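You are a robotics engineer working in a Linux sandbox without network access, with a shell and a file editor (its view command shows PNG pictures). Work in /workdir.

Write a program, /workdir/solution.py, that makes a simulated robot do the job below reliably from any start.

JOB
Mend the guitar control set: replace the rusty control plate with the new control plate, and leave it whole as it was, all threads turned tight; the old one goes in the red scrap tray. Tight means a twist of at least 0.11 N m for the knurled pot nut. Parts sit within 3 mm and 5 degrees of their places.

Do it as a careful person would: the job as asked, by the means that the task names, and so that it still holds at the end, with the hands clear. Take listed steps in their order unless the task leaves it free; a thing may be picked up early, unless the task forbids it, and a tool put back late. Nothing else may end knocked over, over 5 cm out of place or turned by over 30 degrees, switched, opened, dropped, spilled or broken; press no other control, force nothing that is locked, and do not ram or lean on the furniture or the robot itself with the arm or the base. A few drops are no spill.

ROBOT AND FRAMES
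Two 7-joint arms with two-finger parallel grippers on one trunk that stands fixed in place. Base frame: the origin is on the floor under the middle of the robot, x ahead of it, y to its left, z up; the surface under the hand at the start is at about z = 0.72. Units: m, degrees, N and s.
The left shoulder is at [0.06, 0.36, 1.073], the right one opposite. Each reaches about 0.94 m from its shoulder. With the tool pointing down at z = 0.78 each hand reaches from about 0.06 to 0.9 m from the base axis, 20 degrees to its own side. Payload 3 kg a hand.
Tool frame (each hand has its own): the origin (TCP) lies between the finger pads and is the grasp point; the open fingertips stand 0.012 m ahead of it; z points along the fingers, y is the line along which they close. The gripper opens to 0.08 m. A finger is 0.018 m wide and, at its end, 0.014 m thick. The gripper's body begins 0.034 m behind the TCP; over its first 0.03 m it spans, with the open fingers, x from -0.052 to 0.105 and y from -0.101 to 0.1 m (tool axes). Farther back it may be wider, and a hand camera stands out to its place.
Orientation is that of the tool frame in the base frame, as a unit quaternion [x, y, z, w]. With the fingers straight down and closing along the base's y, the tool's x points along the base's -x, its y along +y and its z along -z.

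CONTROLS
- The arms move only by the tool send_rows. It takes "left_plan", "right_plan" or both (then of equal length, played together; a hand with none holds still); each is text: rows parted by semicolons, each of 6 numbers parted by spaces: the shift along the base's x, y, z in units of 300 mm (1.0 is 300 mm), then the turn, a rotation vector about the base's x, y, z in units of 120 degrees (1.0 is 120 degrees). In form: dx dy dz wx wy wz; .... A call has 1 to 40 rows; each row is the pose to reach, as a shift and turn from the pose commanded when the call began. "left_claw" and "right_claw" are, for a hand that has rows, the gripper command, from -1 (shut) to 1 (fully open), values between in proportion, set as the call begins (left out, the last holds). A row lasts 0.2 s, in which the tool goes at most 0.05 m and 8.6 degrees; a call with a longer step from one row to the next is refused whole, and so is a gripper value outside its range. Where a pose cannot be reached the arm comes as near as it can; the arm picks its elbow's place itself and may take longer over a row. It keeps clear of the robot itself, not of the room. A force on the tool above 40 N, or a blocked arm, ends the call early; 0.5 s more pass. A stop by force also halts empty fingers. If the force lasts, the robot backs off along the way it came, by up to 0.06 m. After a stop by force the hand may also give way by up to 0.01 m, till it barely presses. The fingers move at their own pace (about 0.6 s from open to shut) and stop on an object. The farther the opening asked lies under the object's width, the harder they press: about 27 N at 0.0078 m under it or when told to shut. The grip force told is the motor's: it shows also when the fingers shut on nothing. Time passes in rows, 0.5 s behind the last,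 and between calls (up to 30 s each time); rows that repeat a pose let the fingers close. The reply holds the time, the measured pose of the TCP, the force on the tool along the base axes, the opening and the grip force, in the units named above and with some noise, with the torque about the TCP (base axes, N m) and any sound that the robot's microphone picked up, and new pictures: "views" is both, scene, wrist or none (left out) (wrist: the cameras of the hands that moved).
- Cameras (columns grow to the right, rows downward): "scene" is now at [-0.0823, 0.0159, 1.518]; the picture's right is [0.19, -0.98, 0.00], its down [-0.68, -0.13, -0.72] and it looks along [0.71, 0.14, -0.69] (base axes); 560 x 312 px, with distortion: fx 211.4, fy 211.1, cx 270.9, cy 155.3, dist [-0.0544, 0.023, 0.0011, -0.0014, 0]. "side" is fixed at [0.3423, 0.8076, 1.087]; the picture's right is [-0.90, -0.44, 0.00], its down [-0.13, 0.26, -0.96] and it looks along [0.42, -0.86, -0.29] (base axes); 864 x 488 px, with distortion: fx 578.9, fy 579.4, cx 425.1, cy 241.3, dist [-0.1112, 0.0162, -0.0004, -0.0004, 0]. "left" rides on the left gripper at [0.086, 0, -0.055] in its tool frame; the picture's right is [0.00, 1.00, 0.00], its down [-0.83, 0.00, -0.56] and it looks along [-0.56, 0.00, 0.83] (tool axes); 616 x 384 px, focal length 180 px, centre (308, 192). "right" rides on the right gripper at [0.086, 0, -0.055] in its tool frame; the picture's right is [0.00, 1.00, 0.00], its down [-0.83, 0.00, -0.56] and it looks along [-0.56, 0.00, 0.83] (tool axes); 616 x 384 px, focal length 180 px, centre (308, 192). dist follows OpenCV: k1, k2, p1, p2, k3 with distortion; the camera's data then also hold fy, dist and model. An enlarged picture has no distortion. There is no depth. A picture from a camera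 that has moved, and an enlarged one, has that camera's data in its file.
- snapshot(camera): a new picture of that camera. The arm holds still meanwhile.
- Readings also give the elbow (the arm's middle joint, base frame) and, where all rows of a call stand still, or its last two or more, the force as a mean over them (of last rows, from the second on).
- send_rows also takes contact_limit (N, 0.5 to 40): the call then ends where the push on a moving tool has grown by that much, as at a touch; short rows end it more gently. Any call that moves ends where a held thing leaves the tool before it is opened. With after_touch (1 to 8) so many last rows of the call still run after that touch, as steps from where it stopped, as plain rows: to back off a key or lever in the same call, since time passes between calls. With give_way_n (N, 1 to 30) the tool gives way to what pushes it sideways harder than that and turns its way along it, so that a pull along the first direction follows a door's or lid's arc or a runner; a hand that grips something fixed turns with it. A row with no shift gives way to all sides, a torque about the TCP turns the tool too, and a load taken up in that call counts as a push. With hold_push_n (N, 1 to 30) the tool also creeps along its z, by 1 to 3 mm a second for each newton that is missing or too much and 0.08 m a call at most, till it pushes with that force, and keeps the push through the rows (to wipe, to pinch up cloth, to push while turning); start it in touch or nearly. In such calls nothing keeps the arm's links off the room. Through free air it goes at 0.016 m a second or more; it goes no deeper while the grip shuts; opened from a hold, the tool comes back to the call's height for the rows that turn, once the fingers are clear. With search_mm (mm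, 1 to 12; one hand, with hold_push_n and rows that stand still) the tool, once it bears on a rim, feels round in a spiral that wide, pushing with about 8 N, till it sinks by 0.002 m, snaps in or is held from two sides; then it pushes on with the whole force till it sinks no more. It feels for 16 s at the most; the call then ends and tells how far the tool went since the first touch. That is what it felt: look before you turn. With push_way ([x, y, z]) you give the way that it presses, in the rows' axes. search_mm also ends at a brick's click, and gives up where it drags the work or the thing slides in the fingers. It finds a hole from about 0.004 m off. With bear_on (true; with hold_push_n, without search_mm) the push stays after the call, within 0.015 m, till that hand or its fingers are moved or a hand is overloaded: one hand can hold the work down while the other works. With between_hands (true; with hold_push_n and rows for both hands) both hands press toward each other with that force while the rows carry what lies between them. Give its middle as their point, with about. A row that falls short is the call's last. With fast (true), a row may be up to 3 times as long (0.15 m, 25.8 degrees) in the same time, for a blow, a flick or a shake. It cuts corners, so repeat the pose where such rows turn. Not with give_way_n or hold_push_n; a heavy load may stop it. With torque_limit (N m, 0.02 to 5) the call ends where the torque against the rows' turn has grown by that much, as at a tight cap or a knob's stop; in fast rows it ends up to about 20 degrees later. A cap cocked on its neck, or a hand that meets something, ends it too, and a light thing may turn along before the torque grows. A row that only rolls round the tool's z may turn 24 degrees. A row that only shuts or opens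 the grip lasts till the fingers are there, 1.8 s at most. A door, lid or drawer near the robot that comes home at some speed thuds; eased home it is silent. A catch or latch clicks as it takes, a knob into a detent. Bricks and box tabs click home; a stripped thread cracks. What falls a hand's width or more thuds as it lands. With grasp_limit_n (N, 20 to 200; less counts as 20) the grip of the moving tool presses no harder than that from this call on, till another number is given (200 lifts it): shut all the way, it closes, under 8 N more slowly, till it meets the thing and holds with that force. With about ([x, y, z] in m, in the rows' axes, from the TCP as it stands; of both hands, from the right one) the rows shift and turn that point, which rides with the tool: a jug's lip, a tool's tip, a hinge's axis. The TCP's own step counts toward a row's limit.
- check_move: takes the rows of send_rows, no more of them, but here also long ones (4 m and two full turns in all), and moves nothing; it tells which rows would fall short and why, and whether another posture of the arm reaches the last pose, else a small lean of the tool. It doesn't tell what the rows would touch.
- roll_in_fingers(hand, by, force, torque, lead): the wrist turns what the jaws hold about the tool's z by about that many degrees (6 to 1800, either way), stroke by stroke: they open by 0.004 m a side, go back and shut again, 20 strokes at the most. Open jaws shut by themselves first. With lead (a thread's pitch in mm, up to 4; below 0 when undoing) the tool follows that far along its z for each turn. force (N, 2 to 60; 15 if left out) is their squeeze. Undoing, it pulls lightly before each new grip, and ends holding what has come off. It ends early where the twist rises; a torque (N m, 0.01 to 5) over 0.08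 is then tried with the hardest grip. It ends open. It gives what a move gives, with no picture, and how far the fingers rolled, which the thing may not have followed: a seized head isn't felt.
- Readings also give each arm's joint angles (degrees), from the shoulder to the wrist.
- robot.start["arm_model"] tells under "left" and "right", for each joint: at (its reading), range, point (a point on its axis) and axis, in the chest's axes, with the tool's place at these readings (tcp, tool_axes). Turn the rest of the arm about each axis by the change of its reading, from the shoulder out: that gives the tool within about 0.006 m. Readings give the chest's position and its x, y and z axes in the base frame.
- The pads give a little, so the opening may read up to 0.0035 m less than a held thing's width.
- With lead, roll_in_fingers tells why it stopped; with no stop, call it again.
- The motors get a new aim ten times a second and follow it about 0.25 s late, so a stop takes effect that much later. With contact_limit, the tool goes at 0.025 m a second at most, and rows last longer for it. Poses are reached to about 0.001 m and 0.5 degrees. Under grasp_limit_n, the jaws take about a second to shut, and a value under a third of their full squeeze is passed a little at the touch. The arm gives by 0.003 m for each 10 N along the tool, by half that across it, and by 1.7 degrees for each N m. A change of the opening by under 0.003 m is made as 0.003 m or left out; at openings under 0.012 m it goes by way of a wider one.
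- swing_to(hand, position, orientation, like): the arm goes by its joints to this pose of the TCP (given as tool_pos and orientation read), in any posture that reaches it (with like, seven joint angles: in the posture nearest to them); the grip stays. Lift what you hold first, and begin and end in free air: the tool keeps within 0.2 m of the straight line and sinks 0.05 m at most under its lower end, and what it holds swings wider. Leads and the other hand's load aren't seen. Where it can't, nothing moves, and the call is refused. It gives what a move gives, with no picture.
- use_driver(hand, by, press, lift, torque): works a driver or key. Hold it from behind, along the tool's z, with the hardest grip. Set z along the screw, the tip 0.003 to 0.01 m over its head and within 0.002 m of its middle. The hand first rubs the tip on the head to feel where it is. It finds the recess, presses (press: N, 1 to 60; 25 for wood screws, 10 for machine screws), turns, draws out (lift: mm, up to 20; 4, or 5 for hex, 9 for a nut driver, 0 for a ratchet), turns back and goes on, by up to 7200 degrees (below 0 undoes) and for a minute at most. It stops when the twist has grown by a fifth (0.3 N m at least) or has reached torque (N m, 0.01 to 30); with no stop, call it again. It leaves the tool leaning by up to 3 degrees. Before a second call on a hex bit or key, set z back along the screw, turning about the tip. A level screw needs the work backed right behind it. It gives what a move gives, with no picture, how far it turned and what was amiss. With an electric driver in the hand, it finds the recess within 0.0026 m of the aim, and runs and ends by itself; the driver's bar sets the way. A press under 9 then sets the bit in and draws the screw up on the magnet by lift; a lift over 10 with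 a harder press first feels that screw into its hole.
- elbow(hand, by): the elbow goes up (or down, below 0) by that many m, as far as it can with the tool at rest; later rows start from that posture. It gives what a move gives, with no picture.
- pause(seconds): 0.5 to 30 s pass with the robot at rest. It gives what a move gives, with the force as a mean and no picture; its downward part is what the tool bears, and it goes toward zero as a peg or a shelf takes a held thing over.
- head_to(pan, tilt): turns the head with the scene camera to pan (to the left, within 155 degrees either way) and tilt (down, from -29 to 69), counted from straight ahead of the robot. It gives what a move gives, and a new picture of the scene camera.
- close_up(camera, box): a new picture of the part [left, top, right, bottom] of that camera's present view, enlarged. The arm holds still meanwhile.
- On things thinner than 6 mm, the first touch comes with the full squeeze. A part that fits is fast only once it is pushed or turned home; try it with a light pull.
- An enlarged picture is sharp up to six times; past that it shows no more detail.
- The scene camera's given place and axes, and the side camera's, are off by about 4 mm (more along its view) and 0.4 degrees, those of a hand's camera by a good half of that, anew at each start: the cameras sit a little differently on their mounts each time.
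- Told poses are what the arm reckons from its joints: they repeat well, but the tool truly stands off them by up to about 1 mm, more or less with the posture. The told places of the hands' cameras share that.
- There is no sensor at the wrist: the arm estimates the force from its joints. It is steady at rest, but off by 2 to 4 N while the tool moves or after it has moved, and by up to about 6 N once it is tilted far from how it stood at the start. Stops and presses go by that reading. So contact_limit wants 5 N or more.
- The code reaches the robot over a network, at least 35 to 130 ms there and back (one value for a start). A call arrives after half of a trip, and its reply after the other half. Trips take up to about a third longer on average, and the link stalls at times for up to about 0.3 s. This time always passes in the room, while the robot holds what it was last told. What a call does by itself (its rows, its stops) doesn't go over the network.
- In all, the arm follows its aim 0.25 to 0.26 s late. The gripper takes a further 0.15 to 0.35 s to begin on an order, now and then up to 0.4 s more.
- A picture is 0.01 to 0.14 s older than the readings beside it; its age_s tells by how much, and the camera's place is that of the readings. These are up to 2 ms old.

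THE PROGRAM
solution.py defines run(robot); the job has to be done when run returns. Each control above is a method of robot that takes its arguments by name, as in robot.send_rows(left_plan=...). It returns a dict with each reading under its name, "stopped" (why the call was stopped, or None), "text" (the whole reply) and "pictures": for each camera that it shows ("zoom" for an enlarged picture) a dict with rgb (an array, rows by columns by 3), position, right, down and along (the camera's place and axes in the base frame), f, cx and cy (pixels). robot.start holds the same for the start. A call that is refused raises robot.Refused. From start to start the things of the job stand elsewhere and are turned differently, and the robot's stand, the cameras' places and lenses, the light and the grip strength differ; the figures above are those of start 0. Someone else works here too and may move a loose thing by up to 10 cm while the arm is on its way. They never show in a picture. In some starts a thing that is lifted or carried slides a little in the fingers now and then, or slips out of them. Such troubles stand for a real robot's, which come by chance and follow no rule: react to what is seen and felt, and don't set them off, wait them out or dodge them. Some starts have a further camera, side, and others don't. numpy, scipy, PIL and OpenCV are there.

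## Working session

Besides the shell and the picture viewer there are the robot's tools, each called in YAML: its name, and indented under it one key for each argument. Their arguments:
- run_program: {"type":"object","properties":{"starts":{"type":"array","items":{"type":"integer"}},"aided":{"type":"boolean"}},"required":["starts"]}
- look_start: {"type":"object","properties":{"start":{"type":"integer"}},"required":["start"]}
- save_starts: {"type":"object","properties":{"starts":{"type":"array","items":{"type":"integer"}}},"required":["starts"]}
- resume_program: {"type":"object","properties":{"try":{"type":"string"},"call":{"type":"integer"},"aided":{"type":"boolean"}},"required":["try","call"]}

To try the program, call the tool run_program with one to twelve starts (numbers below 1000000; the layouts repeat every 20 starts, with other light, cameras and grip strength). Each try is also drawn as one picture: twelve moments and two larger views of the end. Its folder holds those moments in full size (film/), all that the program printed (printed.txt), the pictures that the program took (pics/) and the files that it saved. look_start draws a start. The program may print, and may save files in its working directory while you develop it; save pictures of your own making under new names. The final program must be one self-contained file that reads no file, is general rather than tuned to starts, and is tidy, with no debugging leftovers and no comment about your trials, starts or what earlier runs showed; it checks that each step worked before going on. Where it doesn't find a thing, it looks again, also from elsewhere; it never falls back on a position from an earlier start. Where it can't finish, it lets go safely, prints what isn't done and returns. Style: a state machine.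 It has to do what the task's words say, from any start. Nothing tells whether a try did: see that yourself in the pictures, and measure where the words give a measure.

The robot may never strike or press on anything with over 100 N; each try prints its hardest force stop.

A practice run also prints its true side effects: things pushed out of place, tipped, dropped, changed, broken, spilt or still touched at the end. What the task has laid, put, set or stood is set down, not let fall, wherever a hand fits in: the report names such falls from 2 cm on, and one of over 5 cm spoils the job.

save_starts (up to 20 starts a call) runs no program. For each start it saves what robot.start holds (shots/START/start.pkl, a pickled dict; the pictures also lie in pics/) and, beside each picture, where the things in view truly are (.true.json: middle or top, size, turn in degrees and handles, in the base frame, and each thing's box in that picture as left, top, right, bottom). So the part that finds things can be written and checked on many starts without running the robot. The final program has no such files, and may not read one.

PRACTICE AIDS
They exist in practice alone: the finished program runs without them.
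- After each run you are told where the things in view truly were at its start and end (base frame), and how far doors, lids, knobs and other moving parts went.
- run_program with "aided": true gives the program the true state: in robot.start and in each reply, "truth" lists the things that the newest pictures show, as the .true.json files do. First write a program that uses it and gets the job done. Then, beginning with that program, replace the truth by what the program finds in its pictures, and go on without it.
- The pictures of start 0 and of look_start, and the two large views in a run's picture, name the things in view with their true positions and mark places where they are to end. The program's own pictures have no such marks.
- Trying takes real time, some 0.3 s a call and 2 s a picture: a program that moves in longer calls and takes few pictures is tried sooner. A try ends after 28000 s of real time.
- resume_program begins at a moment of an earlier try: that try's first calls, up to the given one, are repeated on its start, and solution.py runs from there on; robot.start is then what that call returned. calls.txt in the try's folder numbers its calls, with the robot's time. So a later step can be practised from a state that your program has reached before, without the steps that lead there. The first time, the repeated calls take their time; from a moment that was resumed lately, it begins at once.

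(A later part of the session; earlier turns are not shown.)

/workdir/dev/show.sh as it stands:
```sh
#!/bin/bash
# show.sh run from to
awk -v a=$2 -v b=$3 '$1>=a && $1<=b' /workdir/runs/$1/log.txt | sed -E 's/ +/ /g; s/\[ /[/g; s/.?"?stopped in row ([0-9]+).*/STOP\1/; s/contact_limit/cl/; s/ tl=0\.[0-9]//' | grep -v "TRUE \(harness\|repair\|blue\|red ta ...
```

run_program:
  starts: [100,101,102,103,104,105,106,107,108,109,110,111]

```text
start 100: the program ran to its end; ended at 1174 s after 703 calls; force stops 0; side effects: none; picture: runs/048_start100/film.png
truly, at the start (base frame, m): new control plate middle [0.695, 0.315, 0.739], turned -90.0 degrees; knurled pot nut middle [0.735, 0.116, 0.775], turned -90.0 degrees; knurled control knob middle [0.735, 0.116, 0.79], turned -90.0 degrees; knurled pot nut middle [0.735, 0.062, 0.775], turned -90.0 degrees; knurled control knob middle [0.735, 0.062, 0.79], turned -90.0 degrees; rusty control plate middle [0.735, 0.12, 0.771], turned -90.0 degrees; scrap tray top [0.745, -0.08, 0.733], turned -90.0 degrees; red scrap tray middle [0.745, -0.08, 0.74], turned -90.0 degrees; harness holder middle [0.735, 0.12, 0.761], turned -90.0 degrees; repair parts board middle [0.745, 0.12, 0.729], turned -90.0 degrees
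truly, at the end (base frame, m): new control plate middle [0.734, 0.119, 0.771], turned -90.0 degrees; knurled pot nut middle [0.734, 0.115, 0.775], turned 144.0 degrees; knurled control knob middle [0.734, 0.115, 0.79], turned -89.0 degrees; knurled pot nut middle [0.734, 0.061, 0.775], turned -129.0 degrees; knurled control knob middle [0.734, 0.061, 0.79], turned -91.0 degrees; rusty control plate middle [0.743, -0.081, 0.734], turned -180.0 degrees; scrap tray top [0.745, -0.08, 0.733], turned -90.0 degrees
DROP 41 park outer knob
DROP 100 park middle knob
! 102 park the middle knob met nothing to rest on
DROP 189 park outer nut
! 320 pick_up the outer nut is not where it was
! 362 start_nut the outer nut is upside down
DROP 540 start_nut middle nut
The new plate is on, the nuts are tight, the knobs are fast and the rusty plate is in the tray.
calls 703 t 1174.0 cpu 34

start 101: the program ran to its end; ended at 553 s after 310 calls; force stops 0; side effects: none; picture: runs/048_start101/film.png
truly, at the start (base frame, m): new control plate middle [0.645, 0.115, 0.739], turned -90.0 degrees; knurled pot nut middle [0.685, -0.084, 0.775], turned -90.0 degrees; knurled control knob middle [0.685, -0.084, 0.79], turned -90.0 degrees; knurled pot nut middle [0.685, -0.138, 0.775], turned -90.0 degrees; knurled control knob middle [0.685, -0.138, 0.79], turned -90.0 degrees; rusty control plate middle [0.685, -0.08, 0.771], turned -90.0 degrees; scrap tray top [0.695, -0.28, 0.733], turned -90.0 degrees; red scrap tray middle [0.695, -0.28, 0.74], turned -90.0 degrees; harness holder middle [0.685, -0.08, 0.761], turned -90.0 degrees; repair parts board middle [0.695, -0.08, 0.729], turned -90.0 degrees
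truly, at the end (base frame, m): new control plate middle [0.645, 0.115, 0.739], turned -90.0 degrees; knurled pot nut middle [0.684, -0.084, 0.775], turned -90.0 degrees; knurled control knob middle [0.631, -0.083, 0.739], turned -90.0 degrees; knurled pot nut middle [0.616, -0.12, 0.736], turned -57.0 degrees; knurled control knob middle [0.602, -0.127, 0.739], turned -88.0 degrees; rusty control plate middle [0.684, -0.081, 0.771], turned -90.0 degrees; scrap tray top [0.695, -0.28, 0.733], turned -90.0 degrees; red scrap tray middle [0.695, -0.28, 0.74], turned -90.0 degrees
DROP 41 park outer knob
DROP 63 park middle knob
DROP 125 park outer nut
! 174 find the outer nut is not to be seen
! 203 find the outer nut is not to be seen
! 228 find the outer nut is not to be seen
! 253 find the outer nut is not to be seen
! 282 find the outer nut is not to be seen
! 307 find the outer nut is not to be seen
Stopped: the outer nut is not to be seen. Not done: rusty plate, new plate, outer nut, outer knob, middle knob, middle nut.
calls 310 t 552.4 cpu 53

start 102: the program ran to its end; ended at 1098 s after 668 calls; force stops 0; side effects: none; picture: runs/048_start102/film.png
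truly, at the start (base frame, m): new control plate middle [0.545, 0.165, 0.739], turned -90.0 degrees; knurled pot nut middle [0.585, -0.034, 0.775], turned -90.0 degrees; knurled control knob middle [0.585, -0.034, 0.79], turned -90.0 degrees; knurled pot nut middle [0.585, -0.088, 0.775], turned -90.0 degrees; knurled control knob middle [0.585, -0.088, 0.79], turned -90.0 degrees; rusty control plate middle [0.585, -0.03, 0.771], turned -90.0 degrees; scrap tray top [0.595, -0.23, 0.733], turned -90.0 degrees; red scrap tray middle [0.595, -0.23, 0.74], turned -90.0 degrees; blue flannel middle [0.73, -0.451, 0.737], its own corners [[0.7, -0.378, 0.721], [0.656, -0.479, 0.722], [0.753, -0.547, 0.727], [0.804, -0.371, 0.723]], 30% lying open; harness holder middle [0.585, -0.03, 0.761], turned -90.0 degrees; repair parts board middle [0.595, -0.03, 0.729], turned -90.0 degrees; repair leaflet middle [0.844, -0.12, 0.853], turned -89.0 degrees
truly, at the end (base frame, m): new control plate middle [0.585, -0.032, 0.771], turned -90.0 degrees; knurled pot nut middle [0.585, -0.035, 0.775], turned 150.0 degrees; knurled control knob middle [0.585, -0.035, 0.79], turned -90.0 degrees; knurled pot nut middle [0.585, -0.089, 0.775], turned 131.0 degrees; knurled control knob middle [0.585, -0.089, 0.79], turned -93.0 degrees; rusty control plate middle [0.596, -0.231, 0.734], turned -180.0 degrees; scrap tray top [0.596, -0.23, 0.733], turned -90.0 degrees; red scrap tray middle [0.596, -0.23, 0.74], turned -90.0 degrees; blue flannel middle [0.73, -0.451, 0.737], its own corners [[0.7, -0.378, 0.721], [0.656, -0.479, 0.722], [0.753, -0.547, 0.727], [0.804, -0.371, 0.723]], 30% lying open
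DROP 129 park outer nut
DROP 200 park middle nut
! 430 start_nut the middle nut is upside down
DROP 624 fit_knob middle knob
The new plate is on, the nuts are tight, the knobs are fast and the rusty plate is in the tray.
calls 668 t 1097.8 cpu 29

start 103: the program ran to its end; ended at 1036 s after 634 calls; force stops 0; side effects: none; picture: runs/048_start103/film.png
truly, at the start (base frame, m): new control plate middle [0.695, 0.165, 0.739], turned -90.0 degrees; knurled pot nut middle [0.735, -0.034, 0.775], turned -90.0 degrees; knurled control knob middle [0.735, -0.034, 0.79], turned -90.0 degrees; knurled pot nut middle [0.735, -0.088, 0.775], turned -90.0 degrees; knurled control knob middle [0.735, -0.088, 0.79], turned -90.0 degrees; rusty control plate middle [0.735, -0.03, 0.771], turned -90.0 degrees; scrap tray top [0.745, -0.23, 0.733], turned -90.0 degrees; red scrap tray middle [0.745, -0.23, 0.74], turned -90.0 degrees; harness holder middle [0.735, -0.03, 0.761], turned -90.0 degrees; repair parts board middle [0.745, -0.03, 0.729], turned -90.0 degrees
truly, at the end (base frame, m): new control plate middle [0.734, -0.03, 0.771], turned -90.0 degrees; knurled pot nut middle [0.734, -0.034, 0.775], turned -157.0 degrees; knurled control knob middle [0.734, -0.034, 0.79], turned -90.0 degrees; knurled pot nut middle [0.734, -0.088, 0.775], turned -110.0 degrees; knurled control knob middle [0.734, -0.088, 0.79], turned -22.0 degrees; rusty control plate middle [0.746, -0.229, 0.734], turned -180.0 degrees; scrap tray top [0.746, -0.231, 0.733], turned -90.0 degrees
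DROP 58 park middle knob
DROP 196 park middle nut
! 198 park the middle nut met nothing to rest on
DROP 260 fit_plate new plate
! 422 pick_up the middle nut is not in the fingers
! 427 pick_up the middle nut is not where it was
DROP 541 fit_knob outer knob
The new plate is on, the nuts are tight, the knobs are fast and the rusty plate is in the tray.
calls 634 t 1035.8 cpu 34

start 104: the program ran to its end; ended at 1492 s after 787 calls; force stops 0; side effects: none; picture: runs/048_start104/film.png
truly, at the start (base frame, m): new control plate middle [0.545, 0.265, 0.739], turned -90.0 degrees; knurled pot nut middle [0.585, 0.066, 0.775], turned -90.0 degrees; knurled control knob middle [0.585, 0.066, 0.79], turned -90.0 degrees; knurled pot nut middle [0.585, 0.012, 0.775], turned -90.0 degrees; knurled control knob middle [0.585, 0.012, 0.79], turned -90.0 degrees; rusty control plate middle [0.585, 0.07, 0.771], turned -90.0 degrees; scrap tray top [0.595, -0.13, 0.733], turned -90.0 degrees; red scrap tray middle [0.595, -0.13, 0.74], turned -90.0 degrees; repair leaflet middle [0.818, 0.002, 0.853], turned -90.0 degrees; blue flannel middle [0.73, -0.351, 0.737], its own corners [[0.7, -0.278, 0.721], [0.656, -0.379, 0.722], [0.753, -0.447, 0.727], [0.804, -0.271, 0.723]], 30% lying open; harness holder middle [0.585, 0.07, 0.761], turned -90.0 degrees; repair parts board middle [0.595, 0.07, 0.729], turned -90.0 degrees
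truly, at the end (base frame, m): new control plate middle [0.584, 0.069, 0.771], turned -90.0 degrees; knurled pot nut middle [0.584, 0.065, 0.775], turned 133.0 degrees; knurled control knob middle [0.584, 0.065, 0.79], turned -90.0 degrees; knurled pot nut middle [0.584, 0.011, 0.775], turned 132.0 degrees; knurled control knob middle [0.584, 0.011, 0.79], turned -85.0 degrees; rusty control plate middle [0.594, -0.131, 0.734], turned 179.0 degrees; scrap tray top [0.595, -0.131, 0.733], turned -90.0 degrees; blue flannel middle [0.73, -0.351, 0.737], its own corners [[0.7, -0.278, 0.721], [0.656, -0.379, 0.722], [0.753, -0.447, 0.727], [0.804, -0.271, 0.723]], 30% lying open
DROP 58 park middle knob
! 233 scrap_plate the right hand was stopped on its way
! 417 pick_up the right hand was stopped on its way
DROP 694 fit_knob outer knob
The new plate is on, the nuts are tight, the knobs are fast and the rusty plate is in the tray.
calls 787 t 1491.7 cpu 113

start 105: the program ran to its end; ended at 1036 s after 592 calls; force stops 1, the hardest at 40 N; side effects: none; picture: runs/048_start105/film.png
truly, at the start (base frame, m): new control plate middle [0.545, 0.215, 0.739], turned -90.0 degrees; knurled pot nut middle [0.585, 0.016, 0.775], turned -90.0 degrees; knurled control knob middle [0.585, 0.016, 0.79], turned -90.0 degrees; knurled pot nut middle [0.585, -0.038, 0.775], turned -90.0 degrees; knurled control knob middle [0.585, -0.038, 0.79], turned -90.0 degrees; rusty control plate middle [0.585, 0.02, 0.771], turned -90.0 degrees; scrap tray top [0.595, -0.18, 0.733], turned -90.0 degrees; red scrap tray middle [0.595, -0.18, 0.74], turned -90.0 degrees; harness holder middle [0.585, 0.02, 0.761], turned -90.0 degrees; repair parts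 board middle [0.595, 0.02, 0.729], turned -90.0 degrees; repair leaflet middle [0.834, 0.041, 0.853], turned -90.0 degrees; red tape gun middle [0.93, 0.446, 0.749], turned -90.0 degrees
truly, at the end (base frame, m): new control plate middle [0.585, 0.018, 0.771], turned -91.0 degrees; knurled pot nut middle [0.585, 0.015, 0.775], turned -39.0 degrees; knurled control knob middle [0.585, 0.015, 0.79], turned -91.0 degrees; knurled pot nut middle [0.584, -0.039, 0.775], turned 3.0 degrees; knurled control knob middle [0.584, -0.039, 0.79], turned -91.0 degrees; rusty control plate middle [0.595, -0.184, 0.734], turned 2.0 degrees; scrap tray top [0.595, -0.185, 0.733], turned -89.0 degrees; blue flannel middle [0.73, -0.401, 0.737], its own corners [[0.7, -0.328, 0.721], [0.656, -0.429, 0.722], [0.753, -0.497, 0.727], [0.804, -0.321, 0.723]], 30% lying open; red scrap tray middle [0.595, -0.185, 0.74], turned -89.0 degrees
DROP 58 park middle knob
DROP 227 scrap_plate rusty plate
DROP 513 fit_knob outer knob
The new plate is on, the nuts are tight, the knobs are fast and the rusty plate is in the tray.
calls 592 t 1036.0 cpu 37

start 106: the program ran to its end; ended at 986 s after 575 calls; force stops 0; side effects: none; picture: runs/048_start106/film.png
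truly, at the start (base frame, m): new control plate middle [0.695, 0.215, 0.739], turned -90.0 degrees; knurled pot nut middle [0.735, 0.016, 0.775], turned -90.0 degrees; knurled control knob middle [0.735, 0.016, 0.79], turned -90.0 degrees; knurled pot nut middle [0.735, -0.038, 0.775], turned -90.0 degrees; knurled control knob middle [0.735, -0.038, 0.79], turned -90.0 degrees; rusty control plate middle [0.735, 0.02, 0.771], turned -90.0 degrees; scrap tray top [0.745, -0.18, 0.733], turned -90.0 degrees; harness holder middle [0.735, 0.02, 0.761], turned -90.0 degrees; red scrap tray middle [0.745, -0.18, 0.74], turned -90.0 degrees; repair parts board middle [0.745, 0.02, 0.729], turned -90.0 degrees
truly, at the end (base frame, m): new control plate middle [0.733, 0.017, 0.771], turned -92.0 degrees; knurled pot nut middle [0.734, 0.013, 0.775], turned -171.0 degrees; knurled control knob middle [0.734, 0.013, 0.79], turned -87.0 degrees; knurled pot nut middle [0.732, -0.041, 0.775], turned -104.0 degrees; knurled control knob middle [0.732, -0.041, 0.79], turned -73.0 degrees; rusty control plate middle [0.738, -0.179, 0.734], turned 180.0 degrees; scrap tray top [0.745, -0.18, 0.733], turned -90.0 degrees
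DROP 39 park outer knob
DROP 186 park middle nut
DROP 527 fit_knob middle knob
The new plate is on, the nuts are tight, the knobs are fast and the rusty plate is in the tray.
calls 575 t 985.5 cpu 25

start 107: the program ran to its end; ended at 950 s after 569 calls; force stops 0; side effects: none; picture: runs/048_start107/film.png
truly, at the start (base frame, m): new control plate middle [0.695, 0.265, 0.739], turned -90.0 degrees; knurled control knob middle [0.735, 0.066, 0.79], turned -90.0 degrees; knurled control knob middle [0.735, 0.012, 0.79], turned -90.0 degrees; rusty control plate middle [0.735, 0.07, 0.771], turned -90.0 degrees; scrap tray top [0.745, -0.13, 0.733], turned -90.0 degrees; red scrap tray middle [0.745, -0.13, 0.74], turned -90.0 degrees; harness holder middle [0.735, 0.07, 0.761], turned -90.0 degrees; repair parts board middle [0.745, 0.07, 0.729], turned -90.0 degrees; blue flannel middle [0.88, -0.351, 0.737], its own corners [[0.85, -0.278, 0.721], [0.806, -0.379, 0.722], [0.903, -0.447, 0.727], [0.954, -0.271, 0.723]], 30% lying open
truly, at the end (base frame, m): new control plate middle [0.734, 0.068, 0.771], turned -90.0 degrees; knurled pot nut middle [0.734, 0.065, 0.775], turned 130.0 degrees; knurled control knob middle [0.734, 0.065, 0.79], turned -87.0 degrees; knurled pot nut middle [0.734, 0.011, 0.775], turned -64.0 degrees; knurled control knob middle [0.734, 0.011, 0.79], turned -89.0 degrees; rusty control plate middle [0.746, -0.131, 0.734], turned -180.0 degrees; scrap tray top [0.746, -0.13, 0.733], turned -90.0 degrees
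DROP 42 park outer knob
DROP 196 park middle nut
! 284 pick_up the outer nut is not where it was
! 502 press_knob the left hand fell short of its aim
DROP 525 fit_knob middle knob
The new plate is on, the nuts are tight, the knobs are fast and the rusty plate is in the tray.
calls 569 t 950.2 cpu 26

start 108: the program ran to its end; ended at 992 s after 593 calls; force stops 1, the hardest at 40 N; side effects: none; picture: runs/048_start108/film.png
truly, at the start (base frame, m): new control plate middle [0.545, 0.115, 0.739], turned -90.0 degrees; knurled pot nut middle [0.585, -0.084, 0.775], turned -90.0 degrees; knurled control knob middle [0.585, -0.084, 0.79], turned -90.0 degrees; knurled pot nut middle [0.585, -0.138, 0.775], turned -90.0 degrees; knurled control knob middle [0.585, -0.138, 0.79], turned -90.0 degrees; rusty control plate middle [0.585, -0.08, 0.771], turned -90.0 degrees; scrap tray top [0.595, -0.28, 0.733], turned -90.0 degrees; red scrap tray middle [0.595, -0.28, 0.74], turned -90.0 degrees; blue flannel middle [0.73, -0.501, 0.737], its own corners [[0.7, -0.428, 0.721], [0.656, -0.529, 0.722], [0.753, -0.597, 0.727], [0.804, -0.421, 0.723]], 30% lying open; harness holder middle [0.585, -0.08, 0.761], turned -90.0 degrees; repair parts board middle [0.595, -0.08, 0.729], turned -90.0 degrees; repair leaflet middle [0.851, -0.045, 0.853], turned -91.0 degrees
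truly, at the end (base frame, m): new control plate middle [0.585, -0.08, 0.771], turned -92.0 degrees; knurled pot nut middle [0.585, -0.084, 0.775], turned 145.0 degrees; knurled control knob middle [0.585, -0.084, 0.79], turned -112.0 degrees; knurled pot nut middle [0.584, -0.138, 0.775], turned 174.0 degrees; knurled control knob middle [0.584, -0.138, 0.79], turned -121.0 degrees; rusty control plate middle [0.596, -0.28, 0.734], turned -180.0 degrees; scrap tray top [0.596, -0.28, 0.733], turned -90.0 degrees; red scrap tray middle [0.596, -0.28, 0.74], turned -90.0 degrees; blue flannel middle [0.73, -0.501, 0.737], its own corners [[0.7, -0.428, 0.721], [0.656, -0.529, 0.722], [0.753, -0.597, 0.727], [0.804, -0.421, 0.723]], 30% lying open
DROP 44 park outer knob
! 46 park the outer knob met nothing to rest on
DROP 65 park middle knob
DROP 251 fit_plate new plate
DROP 397 start_nut middle nut
! 415 pick_up the middle nut is not where it was
The new plate is on, the nuts are tight, the knobs are fast and the rusty plate is in the tray.
calls 593 t 992.4 cpu 31

start 109: the program ran to its end; ended at 1038 s after 615 calls; force stops 0; side effects: none; picture: runs/048_start109/film.png
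truly, at the start (base frame, m): new control plate middle [0.545, 0.165, 0.739], turned -90.0 degrees; knurled pot nut middle [0.585, -0.034, 0.775], turned -90.0 degrees; knurled control knob middle [0.585, -0.034, 0.79], turned -90.0 degrees; knurled pot nut middle [0.585, -0.088, 0.775], turned -90.0 degrees; knurled control knob middle [0.585, -0.088, 0.79], turned -90.0 degrees; rusty control plate middle [0.585, -0.03, 0.771], turned -90.0 degrees; scrap tray top [0.595, -0.23, 0.733], turned -90.0 degrees; red scrap tray middle [0.595, -0.23, 0.74], turned -90.0 degrees; harness holder middle [0.585, -0.03, 0.761], turned -90.0 degrees; repair parts board middle [0.595, -0.03, 0.729], turned -90.0 degrees; repair leaflet middle [0.828, -0.04, 0.853], turned -88.0 degrees; blue flannel middle [0.73, -0.451, 0.737], its own corners [[0.7, -0.378, 0.721], [0.656, -0.478, 0.722], [0.753, -0.547, 0.727], [0.804, -0.371, 0.723]], 30% lying open
truly, at the end (base frame, m): new control plate middle [0.584, -0.029, 0.771], turned -90.0 degrees; knurled pot nut middle [0.584, -0.033, 0.775], turned -49.0 degrees; knurled control knob middle [0.584, -0.033, 0.79], turned -68.0 degrees; knurled pot nut middle [0.585, -0.087, 0.775], turned 32.0 degrees; knurled control knob middle [0.585, -0.087, 0.79], turned -92.0 degrees; rusty control plate middle [0.596, -0.23, 0.734], turned 180.0 degrees; scrap tray top [0.596, -0.23, 0.733], turned -90.0 degrees; red scrap tray middle [0.596, -0.23, 0.74], turned -90.0 degrees; blue flannel middle [0.73, -0.451, 0.737], its own corners [[0.7, -0.378, 0.721], [0.656, -0.478, 0.722], [0.753, -0.547, 0.727], [0.804, -0.371, 0.723]], 30% lying open
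DROP 40 park outer knob
DROP 64 park middle knob
DROP 128 park outer nut
DROP 266 park middle nut
The new plate is on, the nuts are tight, the knobs are fast and the rusty plate is in the tray.
calls 615 t 1037.5 cpu 24

start 110: the program ran to its end; ended at 980 s after 630 calls; force stops 0; side effects: none; picture: runs/048_start110/film.png
truly, at the start (base frame, m): new control plate middle [0.645, 0.215, 0.739], turned -90.0 degrees; knurled pot nut middle [0.685, 0.016, 0.775], turned -90.0 degrees; knurled control knob middle [0.685, 0.016, 0.79], turned -90.0 degrees; knurled pot nut middle [0.685, -0.038, 0.775], turned -90.0 degrees; knurled control knob middle [0.685, -0.038, 0.79], turned -90.0 degrees; rusty control plate middle [0.685, 0.02, 0.771], turned -90.0 degrees; scrap tray top [0.695, -0.18, 0.733], turned -90.0 degrees; red scrap tray middle [0.695, -0.18, 0.74], turned -90.0 degrees; harness holder middle [0.685, 0.02, 0.761], turned -90.0 degrees; blue flannel middle [0.83, -0.401, 0.737], its own corners [[0.8, -0.328, 0.721], [0.756, -0.429, 0.722], [0.853, -0.497, 0.727], [0.904, -0.321, 0.723]], 30% lying open; repair parts board middle [0.695, 0.02, 0.729], turned -90.0 degrees
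truly, at the end (base frame, m): new control plate middle [0.684, 0.019, 0.771], turned -92.0 degrees; knurled pot nut middle [0.684, 0.015, 0.775], turned 85.0 degrees; knurled control knob middle [0.684, 0.015, 0.79], turned -91.0 degrees; knurled pot nut middle [0.683, -0.039, 0.775], turned -162.0 degrees; knurled control knob middle [0.683, -0.039, 0.79], turned -95.0 degrees; rusty control plate middle [0.694, -0.18, 0.734], turned -180.0 degrees; scrap tray top [0.696, -0.18, 0.733], turned -90.0 degrees
DROP 584 fit_knob outer knob
The new plate is on, the nuts are tight, the knobs are fast and the rusty plate is in the tray.
calls 630 t 979.6 cpu 20

start 111: the program ran to its end; ended at 1011 s after 596 calls; force stops 0; side effects: none; picture: runs/048_start111/film.png
truly, at the start (base frame, m): new control plate middle [0.595, 0.165, 0.739], turned -90.0 degrees; knurled pot nut middle [0.635, -0.034, 0.775], turned -90.0 degrees; knurled control knob middle [0.635, -0.034, 0.79], turned -90.0 degrees; knurled pot nut middle [0.635, -0.088, 0.775], turned -90.0 degrees; knurled control knob middle [0.635, -0.088, 0.79], turned -90.0 degrees; rusty control plate middle [0.635, -0.03, 0.771], turned -90.0 degrees; scrap tray top [0.645, -0.23, 0.733], turned -90.0 degrees; red scrap tray middle [0.645, -0.23, 0.74], turned -90.0 degrees; harness holder middle [0.635, -0.03, 0.761], turned -90.0 degrees; repair parts board middle [0.645, -0.03, 0.729], turned -90.0 degrees; blue flannel middle [0.78, -0.451, 0.737], its own corners [[0.75, -0.378, 0.721], [0.706, -0.479, 0.722], [0.803, -0.547, 0.727], [0.854, -0.371, 0.723]], 30% lying open; repair leaflet middle [0.9, -0.076, 0.853], turned -94.0 degrees
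truly, at the end (base frame, m): new control plate middle [0.635, -0.029, 0.771], turned -89.0 degrees; knurled pot nut middle [0.635, -0.033, 0.775], turned 122.0 degrees; knurled control knob middle [0.635, -0.033, 0.79], turned -90.0 degrees; knurled pot nut middle [0.636, -0.087, 0.775], turned 76.0 degrees; knurled control knob middle [0.636, -0.087, 0.79], turned -89.0 degrees; rusty control plate middle [0.641, -0.229, 0.734], turned 180.0 degrees; scrap tray top [0.645, -0.23, 0.733], turned -90.0 degrees; red scrap tray middle [0.645, -0.23, 0.74], turned -90.0 degrees; blue flannel middle [0.78, -0.451, 0.737], its own corners [[0.75, -0.378, 0.721], [0.706, -0.479, 0.722], [0.803, -0.547, 0.727], [0.854, -0.371, 0.723]], 30% lying open
DROP 40 park outer knob
DROP 62 park middle knob
DROP 131 park outer nut
DROP 261 park middle nut
! 528 pick_up the outer knob is not where it was
The new plate is on, the nuts are tight, the knobs are fast and the rusty plate is in the tray.
calls 596 t 1011.1 cpu 25
```

```bash
cd /workdir/dev; ./show.sh 048_start101 120 205 200 | grep -v "^ *[0-9]* [0-9.]* [lr] " | head -60; ls /workdir/runs/048_start101/pics | sed -n 20,45p | tr '\n' ' '
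```

```text
 123 203.9 == park outer nut
 123 203.9 - free_spot outer nut
 125 205.9 DROP outer nut
 127 208.3 !! SETBACK park the right hand was stopped on its way
 127 208.3 == recover outer nut
 129 210.3 == find outer nut
 134 221.1 fit NUT [132, 134] q=0.38 [683.6 -137.5 777. 0. 0. -91.1] d [0.4 0.5 0. 0. 0. -0.8] 
 134 221.1 - search outer nut 
 136 224.7 cand [136] ['0.29 [616.6 -118.6 729. 0. ]', '0.27 [809.1 -225.7 729. 0. ]', '0.26 [809.1 6. 729. 0. ]']
 138 227.9 cand [138] ['0.30 [615.2 -117.2 729. 0. ]', '0.28 [811.9 -195.6 729. 0. ]', '0.28 [812.6 -20.6 729. 0. ]']
 140 232.6 cand [140] ['0.30 [813.3 6.7 729. 0. ]', '0.29 [814. -228.5 729. 0. ]', '0.28 [617.3 -120.7 729. 0. ]']
 140 232.6 - search outer nut 
 142 235.5 cand [142] ['0.56 [636.2 -78.7 729. 0. ]', '0.53 [600.5 -125.6 729. 0. ]', '0.45 [676.1 -160.6 729. 0. ]']
 146 240.8 fit NUT [144, 146] q=0.42 [630.7 -82.4 739.5 0. 0. 0.3] d [-5.4 -3.7 10.5 0. 0. 0.3] 
 150 248.7 fit NUT [148, 150] q=0.45 [599.7 -125.1 729. 0. 0. 0.6] d [-0.7 0.5 0. 0. 0. 0.6] 
 152 251.2 cand [152] ['0.56 [628.5 -72.4 729. 0. ]', '0.52 [597. -118.6 729. 0. ]', '0.47 [794.4 -238.3 729. 0. ]']
 156 257.8 fit NUT [154, 156] q=0.48 [628.8 -73.3 740.2 90. 0. -1.7] d [0.3 -0.9 11.2 90. 0. -1.7] 
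 160 265.7 fit NUT [158, 160] q=0.44 [595.7 -124.5 746.7 90. 0. 89.1] d [-1.3 -5.9 17.7 90. 0. 89.1] 
 162 271.4 cand [162] ['0.61 [630.6 -82.2 729. 0. ]', '0.53 [601.9 -236.9 729. 0. ]', '0.52 [604. -127. 729. 0.]']
 166 277.8 fit NUT [164, 166] q=0.54 [625.3 -83.2 727.2 90. 0. 90.9] d [-5.3 -1. -1.8 90. 0. 90.9] 
 170 285.6 fit NUT [168, 170] q=0.48 [601.7 -230. 740.2 90. 0. 9.7] d [-0.1 6.9 11.2 90. 0. 9.7] 
 174 293.4 fit NUT [172, 174] q=0.55 [599.9 -132.5 727.2 90. 0. 163.4] d [-4. -5.5 -1.8 90. 0. 163.4] 
 174 293.4 !! SETBACK find the outer nut is not to be seen
 174 293.4 == recover outer nut
 175 295.1 == find outer nut
 179 302.0 fit NUT [177, 179] q=0.38 [683.8 -137.4 777. 0. 0. -90.4] d [0.6 0.6 0. 0. 0. -0.1] 
 179 302.0 - search outer nut 
 181 305.6 cand [181] ['0.86 [926.5 114.3 729. 0. ]', '0.64 [906.2 102.4 729. 0. ]', '0.60 [801.2 -431. 729. 0. ]']
 185 313.1 fit NUT [183, 185] q=0.25 [765.2 -382.8 779.2 90. 0. 6.1] d [-35.9 48.2 50.2 90. 0. 6.1] 
 187 316.9 cand [187] ['0.89 [899.9 -212.6 729. 0. ]', '0.89 [899.9 -171.3 729. 0. ]', '0.83 [940.5 -29.9 729. 0. ]']
 189 322.2 cand [189] ['0.95 [946.1 -86.6 729. 0. ]', '0.94 [958.7 -47.4 729. 0. ]', '0.85 [911.8 95.4 729. 0. ]']
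 189 322.2 - search outer nut 
 191 325.7 cand [191] ['0.86 [926.5 113.6 729. 0. ]', '0.65 [605.9 -330.2 729. 0. ]', '0.65 [645.1 115. 729. 0. ]']
 195 332.5 fit NUT [193, 195] q=0.36 [608.1 -329.6 727.2 90. 0. -0.6] d [2.2 0.5 -1.8 90. 0. -0.6] 
 199 340.2 fit NUT [197, 199] q=0.30 [639.4 112.1 740.2 90. 0. 125.1] d [-5.6 -2.9 11.2 90. 0. 125.1] 
 201 343.6 cand [201] ['0.89 [899.9 -171.3 729. 0. ]', '0.88 [899.9 -212.6 729. 0. ]', '0.80 [940.5 -29.2 729. 0. ]']
 203 348.9 cand [203] ['0.96 [958. -47.4 729. 0. ]', '0.95 [946.1 -86.6 729. 0. ]', '0.85 [911.1 95.4 729. 0. ]']
 203 348.9 !! SETBACK find the outer nut is not to be seen
 203 348.9 == recover outer nut
 204 350.6 == find outer nut
015_zoom.png 018_zoom.json 018_zoom.png 020_zoom.json 020_zoom.png 024_zoom.json 024_zoom.png 027_zoom.json 027_zoom.png 029_zoom.json 029_zoom.png 032_zoom.json 032_zoom.png 034_zoom.json 034_zoom.png 037_zoom.json 037_zoom.png 039_zoom.json 039_zoom.png 043_zoom.json 043_zoom.png 059_zoom.json 059_zoom.png 061_zoom.json 061_zoom.png 064_zoom.json 
```

```bash
cd /workdir/runs/048_start101/pics; ls | grep png | sed -n 24,50p | tr '\n' ' '; cd /workdir/dev; cat mont.py; python3 mont.py 2 760 /workdir/runs/048_start101/pics/{136,138,140,150}_zoom.png
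```

```text
066_zoom.png 070_zoom.png 086_zoom.png 088_zoom.png 090_zoom.png 093_zoom.png 097_zoom.png 160_zoom.png 163_zoom.png 165_zoom.png 167_zoom.png 169_zoom.png 172_zoom.png 174_zoom.png 176_zoom.png 178_zoom.png 181_zoom.png 183_zoom.png 185_zoom.png 187_zoom.png 190_zoom.png 192_zoom.png 194_zoom.png 196_zoom.png 199_zoom.png 201_zoom.png 203_zoom.png import sys,glob,os
from PIL import Image,ImageDraw
def mont(files,out,n=3,w=520):
    h=int(w*384/616)
    im=Image.new('RGB',(w*n,h*((len(files)+n-1)//n)))
    for i,f in enumerate(files):
        a=Image.open(f).convert('RGB');a.thumbnail((w,h),Image.LANCZOS)
        ImageDraw.Draw(a).text((3,3),os.path.basename(f),fill=(255,255,0))
        im.paste(a,((i%n)*w,(i//n)*h))
    im.save(out)
if __name__=='__main__':
    n=int(sys.argv[1]);w=int(sys.argv[2])
    mont(sys.argv[3:],'/tmp/m.png',n,w)Traceback (most recent call last):
  File "/workdir/dev/mont.py", line 13, in <module>
    mont(sys.argv[3:],'/tmp/m.png',n,w)
    ~~~~^^^^^^^^^^^^^^^^^^^^^^^^^^^^^^^
  File "/workdir/dev/mont.py", line 7, in mont
    a=Image.open(f).convert('RGB');a.thumbnail((w,h),Image.LANCZOS)
      ~~~~~~~~~~^^^
    fp = builtins.open(filename, "rb")
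FileNotFoundError: [Errno 2] No such file or directory: '/workdir/runs/048_start101/pics/136_zoom.png'
```

View /tmp/m.png

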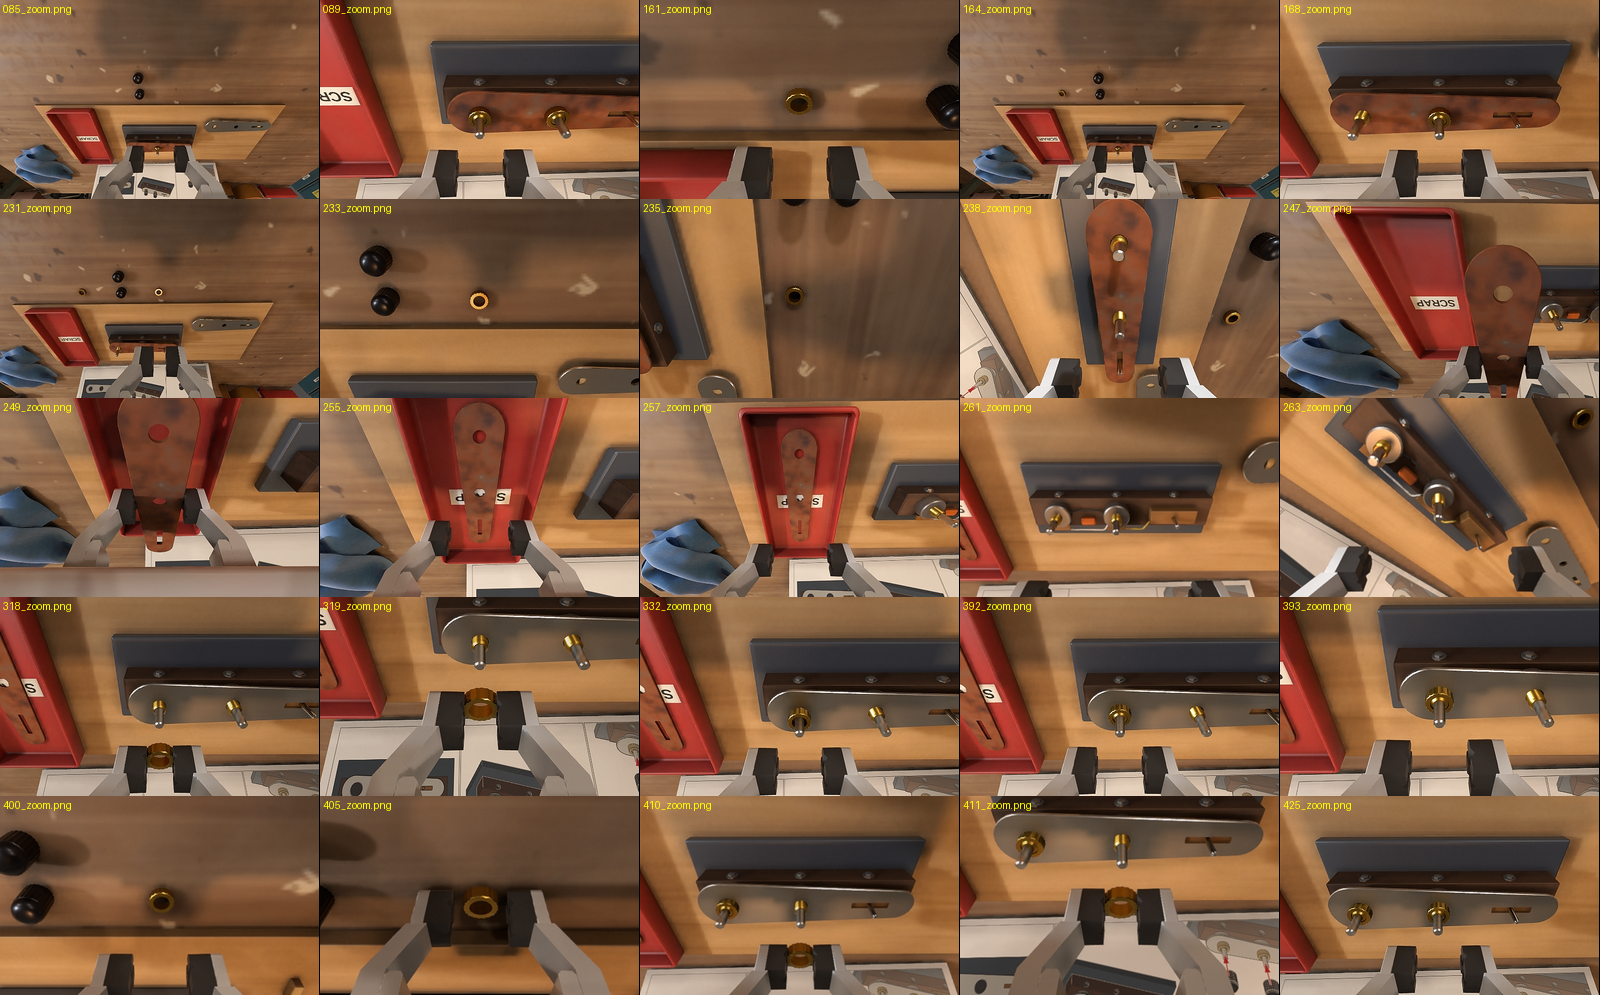

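```bash
cd /workdir/dev; python3 mont.py 2 760 /workdir/runs/048_start101/pics/{167,169,172,181,183,185}_zoom.png
```

```text
(no output)
```

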